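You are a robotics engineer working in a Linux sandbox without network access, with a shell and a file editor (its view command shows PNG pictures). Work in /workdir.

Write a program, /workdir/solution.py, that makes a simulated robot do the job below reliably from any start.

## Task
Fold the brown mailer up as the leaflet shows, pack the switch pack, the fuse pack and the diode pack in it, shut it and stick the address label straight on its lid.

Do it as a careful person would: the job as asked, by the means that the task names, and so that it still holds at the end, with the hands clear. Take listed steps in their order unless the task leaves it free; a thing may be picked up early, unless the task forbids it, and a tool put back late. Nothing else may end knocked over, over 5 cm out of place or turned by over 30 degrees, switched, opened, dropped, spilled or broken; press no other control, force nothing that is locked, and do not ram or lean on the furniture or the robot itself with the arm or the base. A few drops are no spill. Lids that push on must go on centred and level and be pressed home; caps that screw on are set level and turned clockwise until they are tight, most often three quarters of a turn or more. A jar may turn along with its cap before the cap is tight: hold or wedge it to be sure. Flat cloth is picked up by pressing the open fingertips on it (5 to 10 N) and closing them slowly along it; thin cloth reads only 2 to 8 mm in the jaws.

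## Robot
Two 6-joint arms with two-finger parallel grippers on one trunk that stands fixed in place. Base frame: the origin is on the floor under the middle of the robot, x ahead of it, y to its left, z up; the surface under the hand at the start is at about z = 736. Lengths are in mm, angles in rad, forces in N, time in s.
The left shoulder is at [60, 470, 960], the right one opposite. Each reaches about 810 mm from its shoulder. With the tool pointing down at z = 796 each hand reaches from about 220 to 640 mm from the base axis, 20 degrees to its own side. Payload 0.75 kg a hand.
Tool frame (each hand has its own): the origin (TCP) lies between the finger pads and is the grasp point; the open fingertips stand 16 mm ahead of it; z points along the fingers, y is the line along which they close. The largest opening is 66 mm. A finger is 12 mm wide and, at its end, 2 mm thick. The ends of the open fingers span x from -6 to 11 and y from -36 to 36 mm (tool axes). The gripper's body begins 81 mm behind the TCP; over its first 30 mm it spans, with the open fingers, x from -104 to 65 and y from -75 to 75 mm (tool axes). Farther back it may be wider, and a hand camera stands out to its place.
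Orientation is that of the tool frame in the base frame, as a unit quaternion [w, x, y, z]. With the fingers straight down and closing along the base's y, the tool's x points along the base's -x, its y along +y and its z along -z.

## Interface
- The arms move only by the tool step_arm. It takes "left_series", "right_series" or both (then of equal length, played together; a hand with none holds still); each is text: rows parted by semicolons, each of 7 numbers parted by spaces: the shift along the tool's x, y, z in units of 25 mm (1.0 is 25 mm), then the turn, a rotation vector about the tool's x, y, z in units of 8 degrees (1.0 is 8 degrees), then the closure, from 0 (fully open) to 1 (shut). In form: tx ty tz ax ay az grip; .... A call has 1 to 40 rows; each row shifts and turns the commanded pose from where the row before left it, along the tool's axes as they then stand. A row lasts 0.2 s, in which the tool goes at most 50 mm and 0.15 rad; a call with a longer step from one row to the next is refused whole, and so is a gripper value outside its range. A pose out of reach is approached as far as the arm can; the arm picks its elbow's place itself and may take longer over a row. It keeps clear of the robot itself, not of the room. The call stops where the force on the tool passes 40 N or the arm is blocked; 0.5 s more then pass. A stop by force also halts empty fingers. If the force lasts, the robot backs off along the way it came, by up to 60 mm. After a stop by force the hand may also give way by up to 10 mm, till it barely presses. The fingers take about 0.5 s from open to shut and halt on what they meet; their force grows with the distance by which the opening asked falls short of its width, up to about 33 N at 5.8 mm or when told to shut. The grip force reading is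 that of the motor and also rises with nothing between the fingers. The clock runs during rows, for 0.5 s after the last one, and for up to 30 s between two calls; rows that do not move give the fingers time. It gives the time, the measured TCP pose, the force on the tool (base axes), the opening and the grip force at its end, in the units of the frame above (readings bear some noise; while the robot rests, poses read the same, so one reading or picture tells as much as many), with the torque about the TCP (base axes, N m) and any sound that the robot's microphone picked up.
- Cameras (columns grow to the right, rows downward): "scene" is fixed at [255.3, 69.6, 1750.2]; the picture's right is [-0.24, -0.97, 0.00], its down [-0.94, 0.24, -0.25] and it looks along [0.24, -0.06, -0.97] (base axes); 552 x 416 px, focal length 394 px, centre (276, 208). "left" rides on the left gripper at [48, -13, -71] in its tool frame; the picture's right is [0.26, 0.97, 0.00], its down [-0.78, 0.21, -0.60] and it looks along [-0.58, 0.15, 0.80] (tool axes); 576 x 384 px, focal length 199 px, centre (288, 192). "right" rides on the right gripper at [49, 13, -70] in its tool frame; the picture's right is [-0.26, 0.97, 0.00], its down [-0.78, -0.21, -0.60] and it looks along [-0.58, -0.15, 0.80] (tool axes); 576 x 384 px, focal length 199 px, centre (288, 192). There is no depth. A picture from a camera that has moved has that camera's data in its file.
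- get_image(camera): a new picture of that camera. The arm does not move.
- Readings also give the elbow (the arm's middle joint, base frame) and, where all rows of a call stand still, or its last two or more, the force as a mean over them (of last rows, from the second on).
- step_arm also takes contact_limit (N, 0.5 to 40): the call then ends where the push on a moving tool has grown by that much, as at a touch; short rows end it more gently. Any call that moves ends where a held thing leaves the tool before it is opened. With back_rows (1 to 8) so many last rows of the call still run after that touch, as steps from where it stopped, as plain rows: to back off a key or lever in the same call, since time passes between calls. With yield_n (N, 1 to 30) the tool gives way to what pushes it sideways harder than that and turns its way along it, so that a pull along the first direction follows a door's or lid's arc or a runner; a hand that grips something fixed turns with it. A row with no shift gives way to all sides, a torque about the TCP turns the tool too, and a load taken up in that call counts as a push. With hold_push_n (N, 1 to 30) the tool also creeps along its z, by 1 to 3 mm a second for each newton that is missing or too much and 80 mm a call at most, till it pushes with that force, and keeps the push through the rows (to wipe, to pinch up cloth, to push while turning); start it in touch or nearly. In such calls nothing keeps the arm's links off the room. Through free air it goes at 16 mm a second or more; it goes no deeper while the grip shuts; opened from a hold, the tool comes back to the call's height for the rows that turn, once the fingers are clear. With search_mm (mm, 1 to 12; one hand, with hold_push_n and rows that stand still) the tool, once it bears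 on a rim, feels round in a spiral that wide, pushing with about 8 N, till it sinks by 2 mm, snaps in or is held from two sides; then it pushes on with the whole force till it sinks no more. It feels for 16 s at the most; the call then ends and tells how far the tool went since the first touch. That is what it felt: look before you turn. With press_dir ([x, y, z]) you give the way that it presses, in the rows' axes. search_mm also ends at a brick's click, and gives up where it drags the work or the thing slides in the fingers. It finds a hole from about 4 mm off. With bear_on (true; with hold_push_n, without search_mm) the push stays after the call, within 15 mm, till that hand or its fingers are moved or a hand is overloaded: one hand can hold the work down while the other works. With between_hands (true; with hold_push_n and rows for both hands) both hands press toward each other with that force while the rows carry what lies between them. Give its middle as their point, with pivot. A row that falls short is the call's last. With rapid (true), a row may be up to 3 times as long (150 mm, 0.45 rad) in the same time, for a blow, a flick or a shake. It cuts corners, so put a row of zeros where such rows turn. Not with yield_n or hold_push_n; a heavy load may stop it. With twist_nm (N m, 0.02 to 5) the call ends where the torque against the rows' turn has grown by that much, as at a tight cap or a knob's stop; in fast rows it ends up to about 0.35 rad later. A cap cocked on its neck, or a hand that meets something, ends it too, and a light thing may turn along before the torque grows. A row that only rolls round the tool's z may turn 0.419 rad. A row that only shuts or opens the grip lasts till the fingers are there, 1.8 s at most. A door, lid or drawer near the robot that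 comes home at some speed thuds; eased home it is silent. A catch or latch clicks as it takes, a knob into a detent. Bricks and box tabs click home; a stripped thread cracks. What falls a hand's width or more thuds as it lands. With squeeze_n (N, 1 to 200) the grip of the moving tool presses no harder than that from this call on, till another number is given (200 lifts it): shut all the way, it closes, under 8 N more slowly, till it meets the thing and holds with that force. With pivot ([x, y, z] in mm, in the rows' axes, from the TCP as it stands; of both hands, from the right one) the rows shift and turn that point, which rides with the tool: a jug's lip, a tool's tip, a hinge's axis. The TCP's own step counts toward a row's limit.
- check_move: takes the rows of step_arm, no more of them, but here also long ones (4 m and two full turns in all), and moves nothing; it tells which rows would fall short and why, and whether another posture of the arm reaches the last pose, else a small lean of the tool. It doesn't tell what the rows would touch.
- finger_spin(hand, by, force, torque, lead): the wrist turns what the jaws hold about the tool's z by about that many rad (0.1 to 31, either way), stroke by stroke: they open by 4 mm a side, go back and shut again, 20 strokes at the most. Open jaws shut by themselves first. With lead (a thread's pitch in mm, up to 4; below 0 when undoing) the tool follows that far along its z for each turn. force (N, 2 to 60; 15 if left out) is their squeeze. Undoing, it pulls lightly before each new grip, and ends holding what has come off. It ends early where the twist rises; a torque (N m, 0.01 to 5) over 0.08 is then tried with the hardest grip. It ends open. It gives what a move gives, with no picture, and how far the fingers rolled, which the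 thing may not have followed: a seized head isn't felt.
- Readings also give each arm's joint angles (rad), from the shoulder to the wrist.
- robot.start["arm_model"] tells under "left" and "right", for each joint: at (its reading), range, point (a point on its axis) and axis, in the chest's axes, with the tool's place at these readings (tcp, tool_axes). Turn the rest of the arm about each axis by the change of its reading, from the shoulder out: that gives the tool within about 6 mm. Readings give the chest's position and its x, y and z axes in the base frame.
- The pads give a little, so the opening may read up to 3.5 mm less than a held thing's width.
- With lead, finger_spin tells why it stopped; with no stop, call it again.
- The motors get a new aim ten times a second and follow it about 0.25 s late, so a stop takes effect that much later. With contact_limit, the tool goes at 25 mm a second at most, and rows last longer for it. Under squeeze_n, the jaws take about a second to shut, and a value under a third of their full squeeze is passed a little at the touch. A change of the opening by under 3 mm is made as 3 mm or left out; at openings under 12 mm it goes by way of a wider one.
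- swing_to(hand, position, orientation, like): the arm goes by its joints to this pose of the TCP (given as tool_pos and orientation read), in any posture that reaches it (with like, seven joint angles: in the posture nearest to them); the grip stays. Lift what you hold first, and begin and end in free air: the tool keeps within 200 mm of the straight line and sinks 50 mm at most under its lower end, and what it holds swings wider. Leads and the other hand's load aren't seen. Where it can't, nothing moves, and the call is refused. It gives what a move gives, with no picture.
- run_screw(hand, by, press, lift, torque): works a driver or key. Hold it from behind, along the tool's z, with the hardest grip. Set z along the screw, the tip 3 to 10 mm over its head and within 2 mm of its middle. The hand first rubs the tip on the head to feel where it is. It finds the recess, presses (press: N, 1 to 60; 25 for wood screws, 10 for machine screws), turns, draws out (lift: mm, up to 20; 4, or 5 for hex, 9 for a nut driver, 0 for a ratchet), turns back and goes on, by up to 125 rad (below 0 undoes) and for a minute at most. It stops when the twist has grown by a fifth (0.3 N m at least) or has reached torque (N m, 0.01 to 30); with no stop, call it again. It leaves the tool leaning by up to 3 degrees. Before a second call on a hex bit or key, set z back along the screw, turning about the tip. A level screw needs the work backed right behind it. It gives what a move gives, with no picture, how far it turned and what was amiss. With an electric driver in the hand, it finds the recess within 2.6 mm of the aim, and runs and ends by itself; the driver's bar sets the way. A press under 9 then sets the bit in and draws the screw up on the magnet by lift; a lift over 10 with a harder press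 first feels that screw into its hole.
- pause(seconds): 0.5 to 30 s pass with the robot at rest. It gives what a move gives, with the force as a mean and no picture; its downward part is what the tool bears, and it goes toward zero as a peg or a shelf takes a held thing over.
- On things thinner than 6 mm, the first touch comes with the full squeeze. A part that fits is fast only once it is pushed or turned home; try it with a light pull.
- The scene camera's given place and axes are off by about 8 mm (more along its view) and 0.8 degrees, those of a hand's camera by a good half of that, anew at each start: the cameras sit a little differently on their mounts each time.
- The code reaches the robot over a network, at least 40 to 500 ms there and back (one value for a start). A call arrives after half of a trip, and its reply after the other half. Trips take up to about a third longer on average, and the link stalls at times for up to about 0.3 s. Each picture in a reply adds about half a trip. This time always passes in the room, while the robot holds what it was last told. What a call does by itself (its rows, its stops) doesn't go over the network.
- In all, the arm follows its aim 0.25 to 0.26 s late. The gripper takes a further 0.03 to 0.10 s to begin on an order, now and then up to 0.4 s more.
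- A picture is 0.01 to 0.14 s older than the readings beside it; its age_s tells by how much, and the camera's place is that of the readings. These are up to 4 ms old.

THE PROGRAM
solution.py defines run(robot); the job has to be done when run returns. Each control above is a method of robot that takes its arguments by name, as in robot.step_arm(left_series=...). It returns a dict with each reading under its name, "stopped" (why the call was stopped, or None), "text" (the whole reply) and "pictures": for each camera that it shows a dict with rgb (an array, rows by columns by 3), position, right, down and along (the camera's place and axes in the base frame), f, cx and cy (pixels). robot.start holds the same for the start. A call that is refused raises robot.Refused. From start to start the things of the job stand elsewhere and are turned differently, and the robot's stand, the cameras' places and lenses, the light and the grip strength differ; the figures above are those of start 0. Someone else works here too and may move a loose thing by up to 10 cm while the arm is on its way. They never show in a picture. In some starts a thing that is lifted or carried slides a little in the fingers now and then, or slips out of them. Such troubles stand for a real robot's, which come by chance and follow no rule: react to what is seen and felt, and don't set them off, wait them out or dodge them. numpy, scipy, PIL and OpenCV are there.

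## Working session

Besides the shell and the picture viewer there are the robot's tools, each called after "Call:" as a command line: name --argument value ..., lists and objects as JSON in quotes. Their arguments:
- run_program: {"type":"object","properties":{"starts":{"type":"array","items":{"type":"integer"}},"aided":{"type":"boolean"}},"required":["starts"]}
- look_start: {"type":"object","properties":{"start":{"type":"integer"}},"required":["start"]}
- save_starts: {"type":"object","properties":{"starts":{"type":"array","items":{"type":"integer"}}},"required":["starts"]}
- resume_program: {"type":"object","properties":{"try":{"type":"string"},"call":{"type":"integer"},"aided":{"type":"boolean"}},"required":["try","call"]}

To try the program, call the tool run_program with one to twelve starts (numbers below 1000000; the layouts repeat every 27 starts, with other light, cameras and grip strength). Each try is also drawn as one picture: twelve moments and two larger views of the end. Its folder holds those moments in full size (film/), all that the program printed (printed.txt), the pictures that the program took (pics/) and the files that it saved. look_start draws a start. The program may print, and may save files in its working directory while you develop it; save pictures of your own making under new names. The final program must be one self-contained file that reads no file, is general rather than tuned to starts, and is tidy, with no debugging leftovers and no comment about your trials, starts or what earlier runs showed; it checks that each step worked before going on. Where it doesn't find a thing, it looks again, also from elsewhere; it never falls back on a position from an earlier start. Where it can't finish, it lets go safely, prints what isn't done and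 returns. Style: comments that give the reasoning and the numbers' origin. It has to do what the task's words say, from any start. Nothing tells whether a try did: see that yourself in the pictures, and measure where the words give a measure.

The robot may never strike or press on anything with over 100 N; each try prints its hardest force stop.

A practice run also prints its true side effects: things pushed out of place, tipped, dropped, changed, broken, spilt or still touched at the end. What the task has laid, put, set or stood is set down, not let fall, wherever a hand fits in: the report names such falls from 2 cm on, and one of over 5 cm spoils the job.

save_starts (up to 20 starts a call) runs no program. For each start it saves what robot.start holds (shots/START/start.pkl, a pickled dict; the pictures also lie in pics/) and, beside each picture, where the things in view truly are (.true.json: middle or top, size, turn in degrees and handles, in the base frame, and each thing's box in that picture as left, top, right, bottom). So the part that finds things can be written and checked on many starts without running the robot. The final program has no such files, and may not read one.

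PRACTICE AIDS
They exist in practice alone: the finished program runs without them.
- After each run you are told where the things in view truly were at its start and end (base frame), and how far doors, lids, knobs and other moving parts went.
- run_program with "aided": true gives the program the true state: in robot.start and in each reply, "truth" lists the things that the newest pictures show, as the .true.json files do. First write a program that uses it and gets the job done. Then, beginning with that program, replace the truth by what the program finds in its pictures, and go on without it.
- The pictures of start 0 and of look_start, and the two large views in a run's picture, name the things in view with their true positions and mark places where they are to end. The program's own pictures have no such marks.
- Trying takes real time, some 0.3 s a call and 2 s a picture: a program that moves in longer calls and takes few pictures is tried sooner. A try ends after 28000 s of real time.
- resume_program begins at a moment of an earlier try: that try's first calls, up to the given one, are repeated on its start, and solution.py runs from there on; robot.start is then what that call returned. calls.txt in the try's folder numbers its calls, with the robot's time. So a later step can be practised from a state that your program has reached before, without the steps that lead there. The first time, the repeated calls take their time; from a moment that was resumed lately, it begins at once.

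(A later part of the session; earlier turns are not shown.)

View /workdir/start0/pics/000_scene.png

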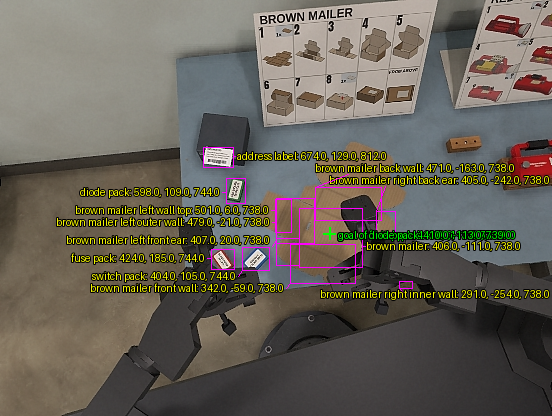

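```bash
cd /workdir && cat dev/rect1.py dev/cal1.py dev/cal4.py dev/sheet.py tru.py; cat solution.py; python3 -c "
from tru import *
t=truth(7)
for k,v in (t.items() if isinstance(t,dict) else enumerate(t)): print(v)
"
```

```text
import sys; sys.path.insert(0,'/workdir/dev'); sys.path.insert(0,'/workdir')
src=open('/workdir/dev/rect0.py').read()
exec(src[:src.index('S=3.5')])
from tru import truth
half=np.array([(0,-103.5),(7.5,-106.5),(10.5,-114),(80,-114),(80,-112),(104,-111),(126,-99),(126,-59),(122,-55.5),(83,-55.5),(83,-53),(146,-53),(146,-50),(153,-50),(215,-47),(215,47),(153,50),(146,50),(146,53),(83,53),(83,55.5),(122,55.5),(126,59),(126,99),(104,111),(80,112),(80,114),(72,117),(84,121),(96,130),(110,145),(122,165),(122,192),(72,208),(72,214),(66,214),(65,255),(60,265),(50,270),(0,270)],float)
full=lambda h:np.r_[h,(h*[-1,1])[::-1][1:-1]]
V=[]
for e in L:
    if e['cam']=='right' and e['n'] not in(21,): V.append([e['pic'],cam0(e['pic']),None,e['n']])
for s in range(27):
    st=pickle.load(open(f'/workdir/shots/{s}/start.pkl','rb')); m=truth(s)['brown mailer']; Rm=Rz(m['yaw']); pm=np.array(m['centre'])+[0,0,1.5]
    for c in ('scene','right'): V.append([st['pictures'][c],cam0(st['pictures'][c]),c,s])
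for v in V: v.append(v[1])
def meas(pic,T,poly,rng=5):
    im=pic['rgb'].astype(float); g=im.mean(2)
    ch=gaussian_filter((im[...,0]-im[...,2])/(im[...,0]+im[...,2]+10),.7)
    dark=cv2.dilate(cv2.morphologyEx((g<48).astype(np.uint8),cv2.MORPH_OPEN,np.ones((4,4))),np.ones((7,7)))
    P,N=samples(poly)
    u,z=proj(pic,T,P); t=proj(pic,T,P+np.cross([0,0,1],N)*.1)[0]-u; n=np.c_[t[:,1],-t[:,0]]; n/=np.linalg.norm(n,axis=1)[:,None]
    sc=((proj(pic,T,P+N*.1)[0]-u)*n).sum(1)*10; n*=np.sign(sc)[:,None]; sc=abs(sc)
    s=np.arange(-rng,rng+.01,.1); Q=u[:,None]+n[:,None]*s[None,:,None]
    f=lambda I,Q:map_coordinates(I,[Q[...,1],Q[...,0]],order=1,mode='constant',cval=np.nan)
    d=f(ch,Q-n[:,None]*1.2)-f(ch,Q+n[:,None]*1.2); d[~(f(dark.astype(float),Q)<.1)]=0; d=np.nan_to_num(d)
    k=d.argmax(1); ok=(d.max(1)>.12)&(z>20)
    return P[ok,:2]+N[ok,:2]*(s[k]/sc)[ok,None],sc[ok],ok
for it in range(7):
    poly=full(half)
    E=[]
    for i,(a,b) in enumerate(zip(poly,np.roll(poly,-1,0))):
        l=np.linalg.norm(b-a)
        if l<6: continue
        for t in np.arange(2,l-1.9,3):
            q=a+(b-a)*t/l
            if not(abs(abs(q[1])-53)<4 and 80<abs(q[0])<124): E.append(i)
    E=np.array(E); X=[];W=[];I=[];sc=[]
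    for v in V:
        if it<5 and v[2] and v[3]>6: continue
        v[4],n,r,_=fit(v[0],v[4])
        if it==6 and not v[2]: print(v[3],n,round(r,2))
        if r<.8 and n>80:
            x,w,ok=meas(v[0],v[4],poly,7 if it<3 else 3); X+=[x];W+=[w];I+=[E[ok]]
            if v[2]=='scene': sc.append(np.linalg.norm(v[1][1])/np.linalg.norm(v[4][1]))
    X=np.concatenate(X);W=np.concatenate(W);I=np.concatenate(I)
    def res(x):
        h=half+x.reshape(-1,2); h[[0,-1],0]=0; p=full(h); a=p[I]; d=np.roll(p,-1,0)[I]-a; d/=np.linalg.norm(d,axis=1)[:,None]
        return np.r_[W*((X-a)[:,0]*d[:,1]-(X-a)[:,1]*d[:,0]),x*.3]
    r=least_squares(res,np.zeros(half.size),loss='soft_l1',f_scale=.5); half=half+r.x.reshape(-1,2); half[[0,-1],0]=0
    print(it,len(X),np.median(abs(r.fun)),'scale',np.mean(sc),np.std(sc),len(sc))
print(half.round(1).tolist()); np.save('/workdir/dev/half.npy',half)
import sys; sys.path.insert(0,'/workdir/dev'); sys.path.insert(0,'/workdir')
src=open('/workdir/dev/rect0.py').read()
exec(src[:src.index('S=3.5')])
from tru import truth
out={}
for s in (7,2):
    m=truth(s)['brown mailer']; Rm=Rz(m['yaw']); pm=np.array(m['centre'])+[0,0,1.5]
    L=[e for e in pickle.load(open(f'/workdir/runs/005_start{s}/log.pkl','rb')) if 'cam' in e]
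    for h in('right','left'):
        D=[]
        for e in L:
            if e['cam']!=h: continue
            pic=e['pic']; T0=cam0(pic); T,n,r,_=fit(pic,T0); T,n,r,_=fit(pic,T)
            rd=e['read']; p=np.array(rd[h+'_tool_pos']); R=q2R(rd[h+'_orientation'])
            D.append(dict(n=n,r=r,p=p,R=R,cmd=e['cmd'][h],q=ik(h,p,R),qr=rd[h+'_joint angles'],C0=(Rm@T0[0],Rm@T0[1]+pm),C=(Rm@T[0],Rm@T[1]+pm),f=rd[h+'_mean force'],w=rd[h+'_gripper_width']))
        out[s,h]=D
        print(s,h,[(int(d['n']),round(float(d['r']),2)) for d in D][:12])
        print(' mount',np.mean([d['R'].T@(d['C0'][1]-d['p']) for d in D],0),np.std([d['R'].T@(d['C0'][1]-d['p']) for d in D],0))
        print(' cmd err',np.mean([d['p']-d['cmd'][0] for d in D],0),np.std([d['p']-d['cmd'][0] for d in D],0))
        print(' q err',np.array([1000*(d['q']-ik(h,*d['cmd'])) for d in D])[::9].round().tolist())
pickle.dump(out,open('/workdir/dev/cal1.pkl','wb'))
src=open('/workdir/dev/cal2.py').read(); exec(src[:src.index('for (s,h),D')])
import cv2
CAL={}
def tool(h,x,q):
    p,R=fk(h,q+x[:6]+x[18:24]*grav(h,q)); B=rv(x[12:15]); return B@(p-SH[h])+SH[h]+x[15:18]*300,B@R
for (s,h),D in out.items():
    mR=D[0]['R'].T@D[0]['C0'][0]; mp=np.mean([d['R'].T@(d['C0'][1]-d['p']) for d in D],0)
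    def res(x):
        r=[]
        for d in D:
            p,R=tool(h,x,d['q']); R,p=R@rv(x[6:9])@mR,p+R@(mp+x[9:12]*300); tip=mR.T@(np.array([0,0,16])-mp)
            r.append(np.r_[(d['C'][1]+d['C'][0]@tip)-(p+R@tip),logR(d['C'][0]@R.T)*200])
        return np.r_[np.ravel(r),x*np.r_[[15]*6,[60]*3,[40]*3,[60]*6,[200]*6]]
    x=least_squares(res,np.zeros(24),loss='soft_l1').x
    CAL[s,h]=(x,rv(x[6:9])@mR,mp+x[9:12]*300)
    print(s,h,'dq',x[:6]*1000,'mr',x[6:9]*1000,'mp',x[9:12]*300,'B',x[12:15]*1000,x[15:18]*300,'sag',x[18:]*1000)
pickle.dump(CAL,open('/workdir/dev/cal4.pkl','wb'))
L=[e for e in pickle.load(open('/workdir/runs/006_start7/log.pkl','rb')) if 'cam' in e]
def tp(e,h): rd=e['read']; q=ik(h,np.array(rd[h+'_tool_pos']),q2R(rd[h+'_orientation'])); j=rd[h+'_joint angles']; q=q if j[5]>0 else q*[1,1,1,1,-1,1]+[0,0,0,np.pi,0,np.pi]; return tool(h,CAL[7,h][0],q)
ims=[]
for sel in(L[:11],L[11:]):
    print(sel[0]['read']['right_gripper_width'])
    for ax in(0,1):
        best=[]
        for e in sel:
            p,R=tp(e,'left'); Rc,pc=R@CAL[7,'left'][1],p+R@CAL[7,'left'][2]; p,R=tp(e,'right'); Rc,pc=R.T@Rc,R.T@(pc-p); best.append((abs(pc[ax]),Rc,pc,e['pic']))
        _,Rc,pc,pic=min(best,key=lambda t:t[0]); print(pc)
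        S=4; a,z=np.meshgrid(np.arange(-110,90,1/S),np.arange(-130,25,1/S)); X=np.zeros(a.shape+(3,)); X[...,ax]=a; X[...,2]=z
        c=(X-pc)@Rc; u=(c[...,:2]/c[...,2:]*pic['f']+[pic['cx']-.5,pic['cy']-.5]).astype(np.float32)
        im=cv2.remap((255*(pic['rgb']/255)**.6).astype(np.uint8),u,None,cv2.INTER_CUBIC)
        for v in range(-100,91,10): im[::2,min(799,(v+110)*S)]=(255,0,0) if v%50==0 else (0,160,255)
        for v in range(-120,25,10): im[(v+130)*S,::2]=(255,0,0) if v%50==0 else (0,160,255)
        ims.append(im)
cv2.imwrite('/workdir/v/s.png',np.vstack([np.hstack(ims[:2]),np.hstack(ims[2:])])[...,::-1])
import sys,glob,os
from PIL import Image,ImageDraw
def sheet(files,out='/workdir/v/s.png',cols=3,scale=1.0):
    ims=[Image.open(f).convert('RGB') for f in files]
    w=int(max(i.width for i in ims)*scale);h=int(max(i.height for i in ims)*scale)
    W=Image.new('RGB',(w*cols,h*((len(ims)+cols-1)//cols)))
    for k,(i,f) in enumerate(zip(ims,files)):
        i=i.resize((int(i.width*scale),int(i.height*scale)),Image.LANCZOS); ImageDraw.Draw(i).text((3,3),os.path.basename(f),fill=(255,255,0))
        W.paste(i,(w*(k%cols),h*(k//cols)))
    W.save(out)
if __name__=='__main__':
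    sheet(sys.argv[3:],cols=int(sys.argv[1]),scale=float(sys.argv[2]))
import json,pickle,numpy as np
def truth(s):
    T={}
    for c in ['scene','right','left']:
        for t in json.load(open(f'shots/{s}/pics/000_{c}.true.json'))['things']:
            T[t['name']]=t
    return T
if __name__=='__main__':
    names={}
    for s in range(27):
        T=truth(s); st=pickle.load(open(f'shots/{s}/start.pkl','rb'))
        f=lambda n: (f"{T[n]['centre'][0]:.0f},{T[n]['centre'][1]:.0f},{T[n]['centre'][2]:.0f}/{T[n]['yaw']:.0f}" if n in T else '-')
        print(s,f('brown mailer'),T['brown mailer']['size'],'|',f('switch pack'),f('fuse pack'),f('diode pack'),'|',f('address label'),st['pictures']['scene']['position'].round(),st['pictures']['scene']['f'])
        m=T['brown mailer']; a=np.radians(m['yaw']); R=np.array([[np.cos(a),np.sin(a),0],[-np.sin(a),np.cos(a),0],[0,0,1]]); c=np.array(m['centre'])
        for n,t in T.items():
            if 'pivot' in t:
                names.setdefault(n,[]).append(np.r_[R@(t['centre']-c),R@(t['pivot']-c),R@t['axis'],R@(t['handles'][0]-c) if 'handles' in t else [0,0,0],t['shut_open'],t['now']])
            else: names.setdefault(n,[]).append(np.r_[t['size']])
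    np.set_printoptions(suppress=True,linewidth=200)
    for n,v in names.items(): print(n,len(v),np.mean(v,0).round(1),np.std(v,0).max().round(1))
import sys,time; sys.path.insert(0,'/workdir/dev')
from mot import *
def run(robot):
    e=Exp(robot); b,L,R,M,rep=e.b,e.L,e.R,e.M,e.rep
    try:
        drag2(e,(-115,0),(115,0),(30,-60),0)
        drag2(e,(-115,0),(115,0),(0,0),-25,c=(0,45))
        drag2(e,(-180,0),(180,0),(0,0),-25,c=(0,45),N=8)
    finally: b.save()
{'name': 'brown mailer', 'centre': [351.0, -141.0, 742.0], 'size': [166.0, 103.0, 3.0], 'yaw': -96.0, 'tilt': 0, 'foot_top_z': [741.0, 744.0], 'box': [25, 0, 157, 112]}
{'name': 'switch pack', 'centre': [277.0, 38.0, 749.0], 'size': [56.0, 40.0, 16.0], 'yaw': -58.0, 'tilt': 0, 'foot_top_z': [741.0, 757.0], 'box': [189, 9, 240, 59]}
{'name': 'brown mailer inside', 'top': [355.0, -141.0, 744.0], 'size': [122.0, 76.0], 'yaw': -96.0}
{'name': 'fuse pack', 'centre': [323.0, 204.0, 749.0], 'size': [52.0, 32.0, 16.0], 'yaw': -1.0, 'tilt': 0, 'foot_top_z': [741.0, 757.0], 'box': [302, 79, 331, 118]}
{'name': 'diode pack', 'centre': [436.0, 105.0, 749.0], 'size': [58.0, 36.0, 16.0], 'yaw': -26.0, 'tilt': 0, 'foot_top_z': [741.0, 757.0], 'box': [232, 129, 265, 164]}
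{'name': 'address label', 'centre': [576.0, 47.0, 816.0], 'size': [70.0, 46.0, 0.0], 'yaw': -91.0, 'tilt': 0, 'foot_top_z': [816.0, 817.0], 'box': [189, 205, 225, 227]}
{'name': 'brown mailer right outer wall', 'centre': [339.0, -255.0, 742.0], 'moves': 'turns', 'axis': [-0.99, 0.1, 0.0], 'pivot': [343.0, -224.0, 742.0], 'now': -0.0, 'shut_open': [90.0, 0.0], 'box': [0, 0, 49, 76]}
{'name': 'brown mailer right back ear', 'centre': [422.0, -252.0, 742.0], 'handles': [[416.0, -268.0, 742.0]], 'moves': 'turns', 'axis': [-0.99, 0.1, 0.0], 'pivot': [426.0, -229.0, 742.0], 'now': 0.0, 'shut_open': [90.0, 0.0], 'box': [19, 69, 63, 113]}
{'name': 'brown mailer right wall top', 'centre': [336.0, -290.0, 742.0], 'moves': 'turns', 'axis': [-0.99, 0.1, 0.0], 'pivot': [336.0, -287.0, 742.0], 'now': -0.0, 'shut_open': [90.0, 0.0]}
{'name': 'brown mailer back wall', 'centre': [434.0, -150.0, 742.0], 'moves': 'turns', 'axis': [-0.1, -0.99, 0.0], 'pivot': [403.0, -146.0, 742.0], 'now': -0.0, 'shut_open': [90.0, 0.0], 'box': [52, 77, 158, 143]}
{'name': 'brown mailer right front ear', 'centre': [259.0, -234.0, 742.0], 'handles': [[261.0, -252.0, 742.0]], 'moves': 'turns', 'axis': [-0.99, 0.1, 0.0], 'pivot': [260.0, -212.0, 742.0], 'now': -0.0, 'shut_open': [90.0, 0.0]}
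{'name': 'brown mailer front wall', 'centre': [269.0, -132.0, 742.0], 'moves': 'turns', 'axis': [0.1, 0.99, 0.0], 'pivot': [300.0, -136.0, 742.0], 'now': 0.0, 'shut_open': [90.0, 0.0], 'box': [42, 0, 153, 43]}
{'name': 'brown mailer right inner wall', 'centre': [332.0, -324.0, 742.0], 'handles': [[330.0, -347.0, 742.0]], 'moves': 'turns', 'axis': [-0.99, 0.1, 0.0], 'pivot': [335.0, -293.0, 742.0], 'now': -0.0, 'shut_open': [90.0, 0.0]}
{'name': 'brown mailer left inner wall', 'centre': [371.0, 42.0, 742.0], 'handles': [[373.0, 65.0, 742.0]], 'moves': 'turns', 'axis': [0.99, -0.1, 0.0], 'pivot': [367.0, 11.0, 742.0], 'now': -0.0, 'shut_open': [90.0, 0.0], 'box': [197, 65, 240, 133]}
{'name': 'brown mailer right lid wing', 'centre': [505.0, -253.0, 742.0], 'handles': [[512.0, -277.0, 742.0]], 'moves': 'turns', 'axis': [-0.99, 0.1, 0.0], 'pivot': [506.0, -230.0, 742.0], 'now': 0.0, 'shut_open': [90.0, 0.0], 'box': [43, 116, 81, 158]}
{'name': 'brown mailer lid', 'centre': [515.0, -158.0, 742.0], 'moves': 'turns', 'axis': [-0.1, -0.99, 0.0], 'pivot': [465.0, -153.0, 742.0], 'now': -0.0, 'shut_open': [90.0, 0.0], 'box': [69, 116, 153, 159]}
```

```bash
cd /workdir && ls runs/021_start0 runs/021_start0/pics runs/005_start7 | head -60; nproc; free -g; python3 -c "
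import numpy as np
print(np.load('dev/half.npy').round(1).tolist())"
```

```text
runs/005_start7:
calls.txt
film
film.png
log.pkl
pics
printed.txt
solution.py

runs/021_start0:
calls.txt
film
film.png
pics
printed.txt
solution.py

runs/021_start0/pics:
000_left.json
000_left.png
000_right.json
000_right.png
000_scene.json
000_scene.png
003_scene.json
003_scene.png
004_left.json
004_left.png
005_scene.json
005_scene.png
006_right.json
006_right.png
2
               total        used        free      shared  buff/cache   available
Mem:               3           0           3           0           0           3
Swap:              0           0           0
[[0.0, -103.3], [7.0, -106.0], [12.0, -114.2], [80.0, -114.2], [80.0, -112.5], [102.9, -110.6], [127.7, -96.2], [127.4, -55.9], [124.8, -56.1], [83.3, -51.8], [83.0, -52.2], [146.0, -52.9], [146.1, -50.3], [149.8, -48.8], [215.0, -45.7], [214.8, 46.2], [149.7, 49.3], [146.2, 50.7], [146.0, 53.4], [83.0, 52.8], [83.3, 51.2], [123.9, 57.0], [127.3, 56.6], [127.5, 96.9], [101.9, 111.7], [80.0, 112.5], [80.3, 114.2], [72.4, 116.9], [88.1, 121.3], [98.0, 127.1], [112.3, 140.6], [125.9, 159.4], [125.9, 188.9], [69.9, 209.2], [73.2, 212.1], [67.6, 217.1], [67.2, 253.1], [60.9, 265.1], [49.7, 271.1], [0.0, 271.0]]
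```

```bash
cd /workdir && python3 dev/sheet.py 3 1 runs/021_start*/pics/005_scene.png; ls v; cat runs/021_start0/solution.py
```

```text
all0.png
all1.png
all2.png
leaf.png
rect.png
rect_raw.png
s.png
s2.png
import time,os
def run(robot):
    t=time.time(); robot.pause(seconds=20); t1=time.time()
    for c in('scene','left','scene','right'): robot.get_image(camera=c)
    print(int(t)%1000,round(t1-t,1),round(time.time()-t1,1),os.cpu_count())
    raise SystemExit('timing test')
```

View /workdir/v/s.png

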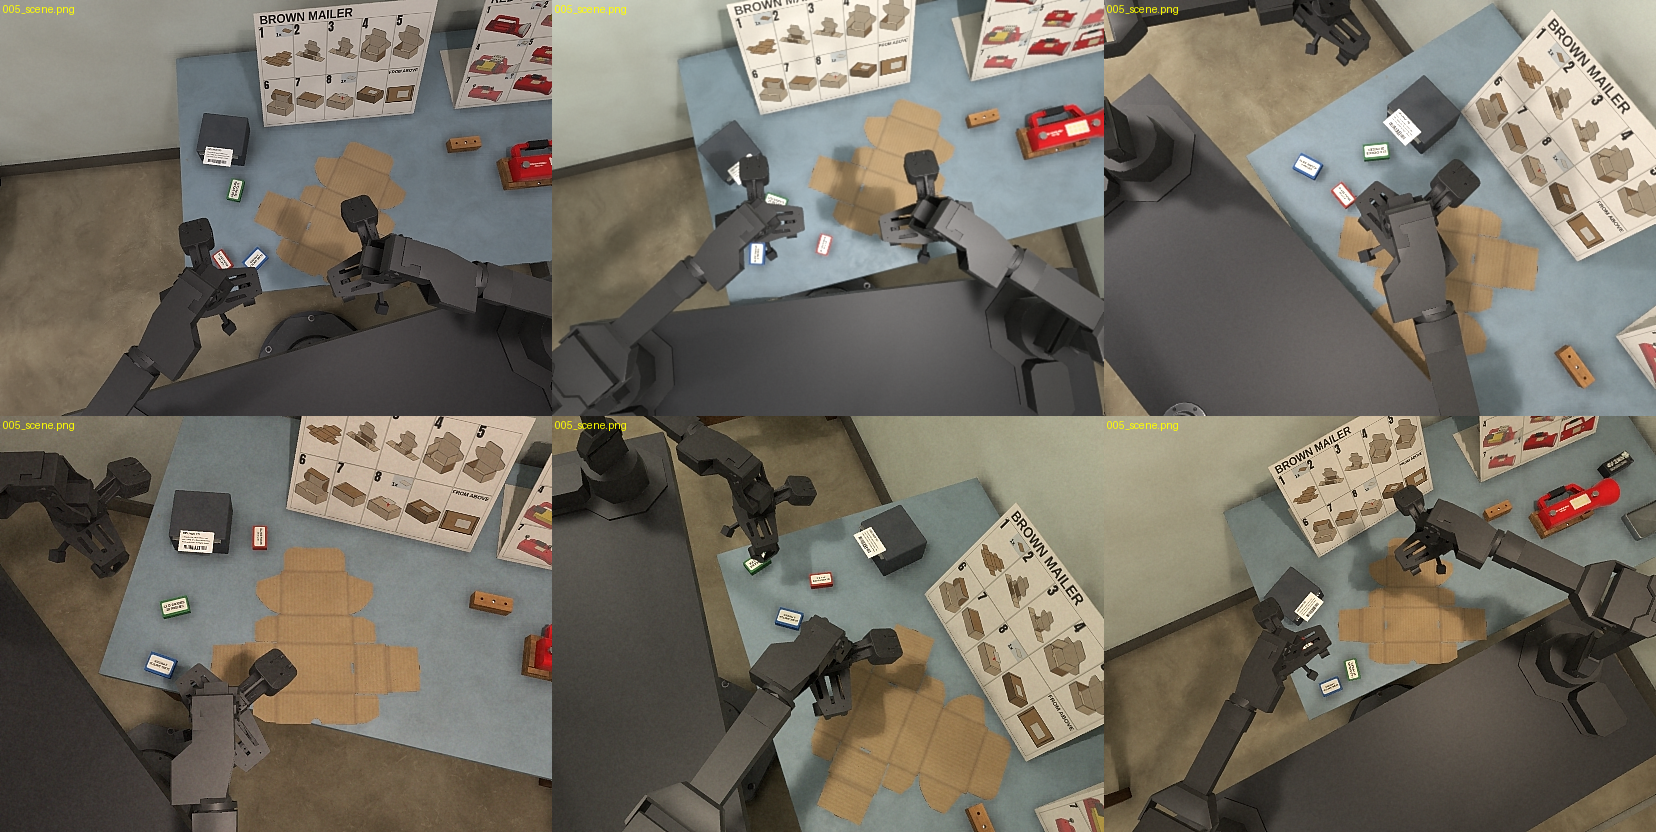

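View /workdir/v/leaf.png

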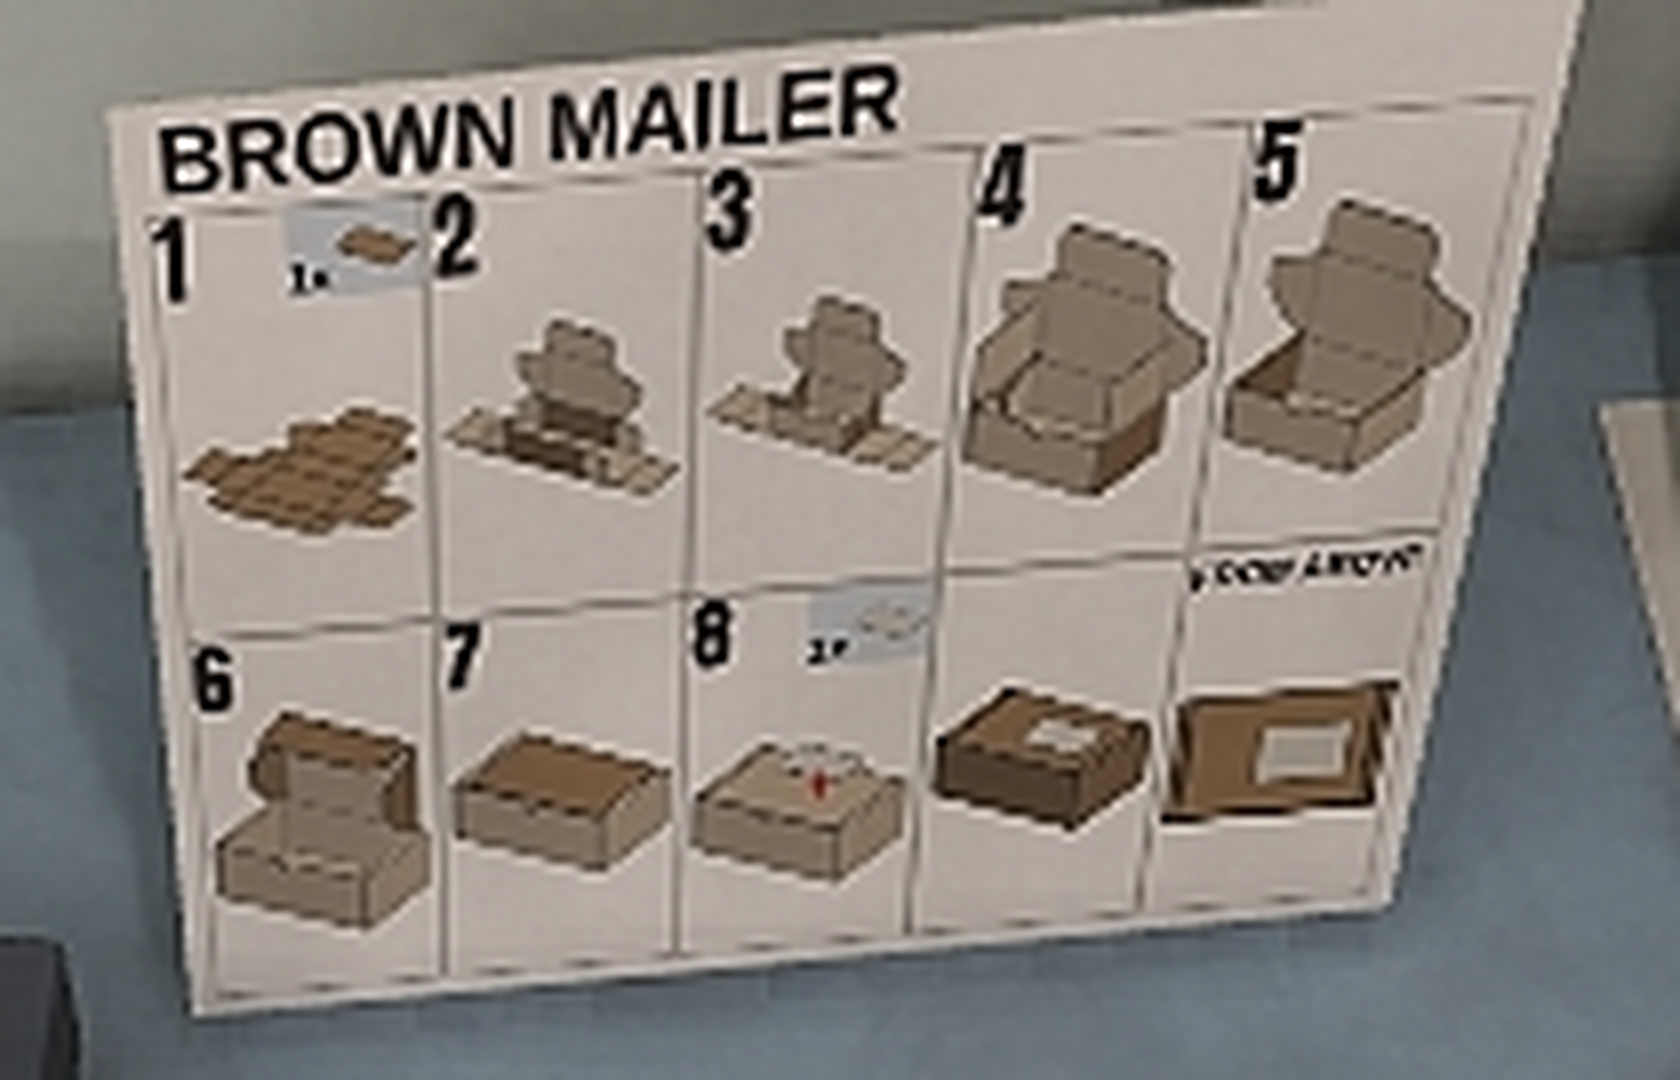

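```bash
cd /workdir && cat runs/022_start7/printed.txt | head -30; cat runs/022_start7/calls.txt | head -5; cat dev/rect0.py dev/cal2.py
```

```text
  >> 7 right hand out of reach, approached as far as the arm can: row 1 (row 1: the arm can't take that pose from this posture; short by 19.0 mm and 0.017 ra
13 on [-115.2    0.6    2.8] [ 1  1 14] M[352,-142,742]/-96/0
13 on [115.3  -2.6  49.8] [-4  0  4]
14 drag [-91.2  19.    3.8] [-15 -10  19] M[365,-168,743]/-97/0
14 drag [144.2  13.4  54.4] [-5  4 -5]
15 drag [-63.8  38.7   3.5] [-14 -11  19] M[381,-198,743]/-97/0
15 drag [170.   33.3  56.9] [ 1 -4 -1]
want [ 381.  -201.   740.5] -96.0 got [ 381.  -198.   740.5] -97.0
  >> 26 right hand out of reach, approached as far as the arm can: row 12 (row 12: joint 4 at its end (1 is at the shoulder); short by 19.0 mm and 0.07 rad)
  >> 27 right hand out of reach, approached as far as the arm can: row 3 (row 3: the arm can't take that pose from this posture; short by 13.0 mm and 0.017 ra
33 on [-116.3    1.3    3.6] [-1 -1 15]
33 on [109.7  -7.9  68.9] [2 3 3]
  >> 34 right hand out of reach, approached as far as the arm can: row 4 (row 4: joint 4 at its end (1 is at the shoulder); short by 4.0 mm and 0.0 rad)
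34 drag [-114.5    9.1    4.1] [ -7 -15  18] M[388,-200,743]/-97/0
34 drag [103.4 -20.   75.6] [-7  8 -4]
  >> 35 right hand out of reach, approached as far as the arm can: row 1 (row 1: joint 4 at its end (1 is at the shoulder); short by 4.0 mm and 0.0 rad)
35 drag [-114.9   13.6    4. ] [ -7 -14  18] M[393,-200,743]/-97/0
35 drag [102.6 -21.9  75.7] [-6  6 -4]
want [ 387.5 -179.6  740.5] -122.0 got [ 393.  -197.   740.5] -97.0
  >> 39 left hand out of reach, approached as far as the arm can: row 2 (row 2: the arm can't take that pose from this posture; short by 6.0 mm and 0.0 rad)
  >> 44 left hand out of reach, approached as far as the arm can: row 1 (row 1: the arm can't take that pose from this posture; short by 3.0 mm and 0.0 rad)
  >> 46 right hand out of reach, approached as far as the arm can: row 1 (row 1: joint 4 at its end (1 is at the shoulder); short by 43.0 mm and 0.122 rad)
53 on [-183.1  -24.6   21.6] [ 1 -2  3] M[393,-197,743]/-97/0
53 on [124.2  -1.6 206.3] [0 2 4]
  >> 54 right hand out of reach, approached as far as the arm can: row 7 (row 7: joint 4 at its end (1 is at the shoulder); short by 7.0 mm and 0.017 rad)
54 drag [-193.9   15.9   18. ] [-9 -9  5]
54 drag [112.  -38.2 211.4] [-4  7  0]
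  >> 55 right hand out of reach, approached as far as the arm can: row 3 (row 3: joint 4 at its end (1 is at the shoulder); short by 7.0 mm and 0.017 rad)
55 drag [-195.6   34.4   18.2] [ -6 -11   4]
55 drag [109.4 -47.7 210.7] [-6  9  0]
1 4.0 s step_arm
2 5.6 s step_arm
3 6.9 s step_arm
4 8.6 s step_arm
5 9.9 s step_arm
import sys; sys.path.insert(0,'/workdir/dev')
from base import *
import cv2
from scipy.optimize import least_squares
from scipy.ndimage import map_coordinates,gaussian_filter
L=[e for e in pickle.load(open('/workdir/runs/004_start7/log.pkl','rb')) if 'cam' in e]
half=np.array([(0,-103),(7,-106),(10,-113.5),(80,-113.5),(80,-110),(103,-110),(125,-97),(125,-60),(118,-54),(83,-54),(83,-52),(146.4,-52),(146.4,-49),(212,-49),(212,49),(146.4,49),(146.4,52),(83,52),(83,54),(118,54),(125,60),(125,97),(103,110),(80,110),(80,114),(72,117),(100,135),(118,160),(122,190),(72,210),(55,213),(55,255),(42,270),(0,270)],float)
try: half=np.load('/workdir/dev/half.npy')
except: pass
poly=np.r_[half,(half*[-1,1])[::-1][1:-1]]
def proj(pic,T,X):
    R,p=T; c=(X-p)@R; return np.c_[pic['cx']+pic['f']*c[:,0]/c[:,2],pic['cy']+pic['f']*c[:,1]/c[:,2]]-.5,c[:,2]
Rm=Rz(-96); pm=np.array([351,-141,743.8])
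def cam0(pic): return Rm.T@np.c_[pic['right'],pic['down'],pic['along']],Rm.T@(pic['position']-pm)
def samples(poly):
    P=[];N=[]
    for a,b in zip(poly,np.roll(poly,-1,0)):
        l=np.linalg.norm(b-a); 
        if l<6: continue
        for t in np.arange(2,l-1.9,3): 
            q=a+(b-a)*t/l
            if abs(abs(q[1])-53)<4 and 80<abs(q[0])<124: continue
            P.append(q); N.append([(b-a)[1]/l,-(b-a)[0]/l])
    return np.c_[P,np.zeros(len(P))],np.c_[N,np.zeros(len(P))]
def fit(pic,T):
    im=pic['rgb'].astype(float); g=im.mean(2)
    ch=gaussian_filter((im[...,0]-im[...,2])/(im[...,0]+im[...,2]+10),.7)
    dark=cv2.dilate(cv2.morphologyEx((g<48).astype(np.uint8),cv2.MORPH_OPEN,np.ones((4,4))),np.ones((7,7)))
    P,N=samples(poly)
    for rng in (25,25,18,12,8,5,4,3):
        u,z=proj(pic,T,P); t=proj(pic,T,P+np.cross([0,0,1],N)*.1)[0]-u; n=np.c_[t[:,1],-t[:,0]]; n/=np.linalg.norm(n,axis=1)[:,None]
        n*=np.sign(((proj(pic,T,P+N*.1)[0]-u)*n).sum(1))[:,None]
        s=np.arange(-rng,rng+.01,.25); Q=u[:,None]+n[:,None]*s[None,:,None]
        f=lambda I,Q:map_coordinates(I,[Q[...,1],Q[...,0]],order=1,mode='constant',cval=np.nan)
        d=f(ch,Q-n[:,None]*1.2)-f(ch,Q+n[:,None]*1.2); d[~(f(dark.astype(float),Q)<.1)]=0; d=np.nan_to_num(d)
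        k=d.argmax(1); ok=(d.max(1)>.12)&(z>20); tg=u+n*s[k][:,None]
        def res(x): return (((proj(pic,(T[0]@rv(x[:3]),T[1]+x[3:]),P[ok])[0]-tg[ok])*n[ok]).sum(1))
        r=least_squares(res,np.zeros(6),loss='cauchy',f_scale=max(.5,rng/6)); T=(T[0]@rv(r.x[:3]),T[1]+r.x[3:])
    return T,ok.sum(),np.median(abs(r.fun)),dark
S=3.5; gx,gy=np.meshgrid(np.arange(-230,230,1/S),np.arange(285,-130,-1/S)); G=np.c_[gx.ravel(),gy.ravel(),0*gx.ravel()]
acc=np.zeros(gx.shape+(3,));wa=np.zeros(gx.shape)+1e-30
for e in L:
    pic=e['pic']
    if e['cam']!='right' or e['n']==21: continue
    T0=cam0(pic); T,n,r,dark=fit(pic,T0)
    print(e['n'],n,round(r,2),Rm@(T[1]-T0[1]),np.degrees(Rm@logR(T[0]@T0[0].T)))
    u,z=proj(pic,T,G); u=u.reshape(gx.shape+(2,)).astype(np.float32); z=z.reshape(gx.shape)
    w=cv2.remap((1-cv2.dilate(dark,np.ones((15,15)))).astype(np.float32),u,None,cv2.INTER_NEAREST)*(z>10)/np.maximum(z,10)**10
    acc+=cv2.remap(pic['rgb'],u,None,cv2.INTER_CUBIC)*w[...,None]; wa+=w
im=(acc/wa[...,None]).astype(np.uint8)
cv2.imwrite('/workdir/v/rect_raw.png',im[...,::-1])
for q in poly: cv2.circle(im,(int((q[0]+230)*S),int((285-q[1])*S)),2,(255,0,0),-1)
cv2.imwrite('/workdir/v/rect.png',im[...,::-1])
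import sys; sys.path.insert(0,'/workdir/dev')
from base import *
from scipy.optimize import least_squares
out=pickle.load(open('/workdir/dev/cal1.pkl','rb'))
def grav(h,q):
    p,R,P,A=fk(h,q,True)
    M=[(.79,P[1]+(P[2]-P[1])*.68,1),(.74,P[2]+(P[3]-P[2])*.63,2),(.95,P[3]+R@[-10,0,80],5)]
    return np.array([sum(A[j]@np.cross(c-P[j],[0,0,-9.81e-3*m]) for m,c,k in M if j<=k) for j in range(6)])
for (s,h),D in out.items():
    D=[d for d in D if d['n']>150 and d['r']<.35]
    for d in D:
        d['g']=grav(h,d['q']); d['e']=ik(h,*d['cmd'])-d['q']
    mR=D[0]['R'].T@D[0]['C0'][0]; mp=np.mean([d['R'].T@(d['C0'][1]-d['p']) for d in D],0)
    def model(x,d,use):
        dq=x[:6]+use[0]*x[12:18]*d['g']+use[1]*x[18:24]*np.tanh(d['g']/.03)+use[2]*x[24:30]*np.tanh(d['e']/.002)+use[3]*x[30:36]*(d['q']-[0,.7,1.4,0,1,0])+use[5]*(x[42:48]*np.sin(d['q'])+x[48:54]*np.cos(d['q']))
        p,R=fk(h,d['q']+dq); B=rv(use[4]*x[36:39]); p=B@(p-SH[h])+SH[h]+use[4]*x[39:42]*300; R=B@R
        return R@rv(x[6:9])@mR,p+R@(mp+x[9:12]*300)
    for use in([0,0,0,0,0,0],[1,0,0,0,0,0],[0,1,0,0,0,0],[1,1,0,0,0,0],[1,1,1,0,0,0],[1,1,1,1,0,0],[1,1,1,0,1,0],[1,1,1,0,0,1],[1,1,1,1,1,1]):
        def res(x):
            r=[]
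            for d in D:
                R,p=model(x,d,use); tip=mR.T@(np.array([0,0,16])-mp)
                r.append(np.r_[(d['C'][1]+d['C'][0]@tip)-(p+R@tip),logR(d['C'][0]@R.T)*200])
            return np.r_[np.ravel(r),x*30]
        r=least_squares(res,np.zeros(54),loss='soft_l1'); E=r.fun[:-54].reshape(-1,6)
        print(s,h,len(D),use,E[:,:3].std(0),np.degrees(E[:,3:].std(0)/200).round(2).tolist())
        if use==[1,1,1,0,0,0]: print('    ',[(r.x[a:a+6]*1000).round().astype(int).tolist() for a in(0,6,12,18,24)])
```

```bash
cd /workdir
cat > dev/col.py <<'E'
import sys; sys.path.insert(0,'/workdir')
from tru import *
import cv2
for s in list(range(0,27,2))+[27,31,34,54,58]:
    st=pickle.load(open(f'shots/{s}/start.pkl','rb')); o=[]
    for c in('scene','right','left'):
        im=cv2.GaussianBlur(st['pictures'][c]['rgb'].astype(np.float32),(0,0),1.5); w=(im[...,0]-im[...,2])/(im[...,0]+im[...,2]+10); g=im.mean(2)
        card=(w>.22)&(g>60)&(im[...,1]>.65*im[...,0]); tab=(w<-.04)&(g>60)
        raw=st['pictures'][c]['rgb'].astype(np.float32)
        o.append(f"{c[0]} card{np.median(im[card],0).round().astype(int) if card.sum()>300 else ''} tab{np.median(im[tab],0).round().astype(int)} n{np.median(abs(raw-im)[tab]):.1f}")
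    print(s,*o)
E
python3 dev/col.py; python3 dev/cal4.py | tail -8
```

```text
0 s card[140 113  84] tab[105 116 122] n0.9 r card[153 129  94] tab[123 139 145] n1.7 l card[159 127  91] tab[127 137 142] n1.4
2 s card[137 109  76] tab[112 124 123] n1.2 r card[156 120  81] tab[ 96 108 125] n6.5 l card[162 133  93] tab[123 137 137] n0.8
4 s card[160 124  86] tab[ 94 105 119] n14.1 r card[196 155 110] tab[113 130 151] n6.9 l card[109  90  66] tab[119 124 141] n23.8
6 s card[128 100  70] tab[ 99 109 115] n18.3 r card[158 128  87] tab[132 147 144] n0.6 l card[170 136  91] tab[ 92 108 131] n7.8
8 s card[187 152 107] tab[142 158 170] n12.1 r card[176 148 103] tab[147 164 162] n1.2 l card[183 145  97] tab[161 179 206] n10.6
10 s card[137 107  76] tab[111 120 121] n0.7 r card[137 109  77] tab[116 126 128] n0.5 l card[121  95  66] tab[120 129 132] n1.0
12 s card[136 106  73] tab[ 87  97 103] n19.1 r card[172 137  93] tab[100 115 131] n13.2 l card[175 150 106] tab[138 159 160] n1.0
14 s card[181 148 105] tab[138 151 152] n0.8 r card[178 149 107] tab[152 169 172] n0.8 l card[183 147 104] tab[136 149 154] n1.8
16 s card[136 110  81] tab[103 118 125] n1.4 r card[144 115  80] tab[125 137 138] n1.2 l card[120  95  68] tab[127 137 142] n0.6
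18 s card[139 116  82] tab[102 117 117] n1.5 r card[143 115  78] tab[86 97 98] n1.3 l card[143 116  79] tab[ 94 106 108] n1.8
20 s card[165 138 100] tab[129 144 149] n0.7 r card[111  92  65] tab[129 149 156] n0.7 l card[193 164 121] tab[164 183 191] n0.8
22 s card[116  94  68] tab[ 95 105 113] n13.4 r card[167 134  93] tab[127 140 140] n1.7 l card[139 108  75] tab[115 126 148] n7.2
24 s card[179 148 107] tab[138 152 155] n0.8 r card[188 151 108] tab[153 164 169] n0.5 l card[177 146 108] tab[150 162 169] n1.3
26 s card[148 116  83] tab[118 128 131] n0.8 r card[148 123  90] tab[117 132 138] n1.5 l card[168 136  98] tab[136 149 152] n1.7
27 s card[169 138  97] tab[129 142 143] n1.0 r card[184 145 100] tab[148 169 193] n26.2 l card[158 128  89] tab[136 147 149] n0.7
31 s card[122 101  72] tab[103 112 123] n16.5 r card[182 145  98] tab[-9223372036854775808 -9223372036854775808 -9223372036854775808] nnan l card[159 129  88] tab[107 121 131] n2.3
34 s card[153 117  82] tab[107 117 128] n11.6 r card[157 127  86] tab[ 87 105 125] n8.2 l card[132 103  73] tab[111 121 142] n10.3
54 s card[184 150 108] tab[146 157 160] n0.7 r card[147 119  85] tab[132 149 169] n27.5 l card[118 101  72] tab[148 169 177] n1.0
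58 s card[160 128  91] tab[133 146 147] n0.7 r card[140 115  81] tab[113 124 127] n1.6 l card[138 116  83] tab[125 140 145] n1.4
2 right dq [-8.2 -7.8 -6.1  6.8 33.6 16.8] mr [-0.1 -2.3  1.1] mp [1.5 0.1 3.1] B [-2.9  8.8 -0.5] [ 3.   2.4 -0. ] sag [-0.   0.1 -0.2  0.5  1.3 -0.2]
2 left dq [-17.9 -13.9   3.6  27.   12.9 -34.8] mr [-10.3  -3.7  -0.9] mp [ 2.5 -7.   0. ] B [ 6.8  5.2 -1.1] [8.6 0.8 0.1] sag [-0.   0.3 -0.3  0.2 -1.2  0.6]
0.0
[ 17.1 156.4  -7.4]
[156.3 -16.4  -6.3]
65.6
[ 15.3 156.2  -6.4]
[-156.2   14.9   -6.1]
numpy/_core/fromnumeric.py:3860: RuntimeWarning: Mean of empty slice.
  return _methods._mean(a, axis=axis, dtype=dtype,
numpy/_core/_methods.py:136: RuntimeWarning: invalid value encountered in divide
  ret = um.true_divide(
/workdir/dev/col.py:10: RuntimeWarning: invalid value encountered in cast
  o.append(f"{c[0]} card{np.median(im[card],0).round().astype(int) if card.sum()>300 else ''} tab{np.median(im[tab],0).round().astype(int)} n{np.median(abs(raw-im)[tab]):.1f}")
numpy/_core/_methods.py:144: RuntimeWarning: invalid value encountered in divide
  ret = ret.dtype.type(ret / rcount)
```

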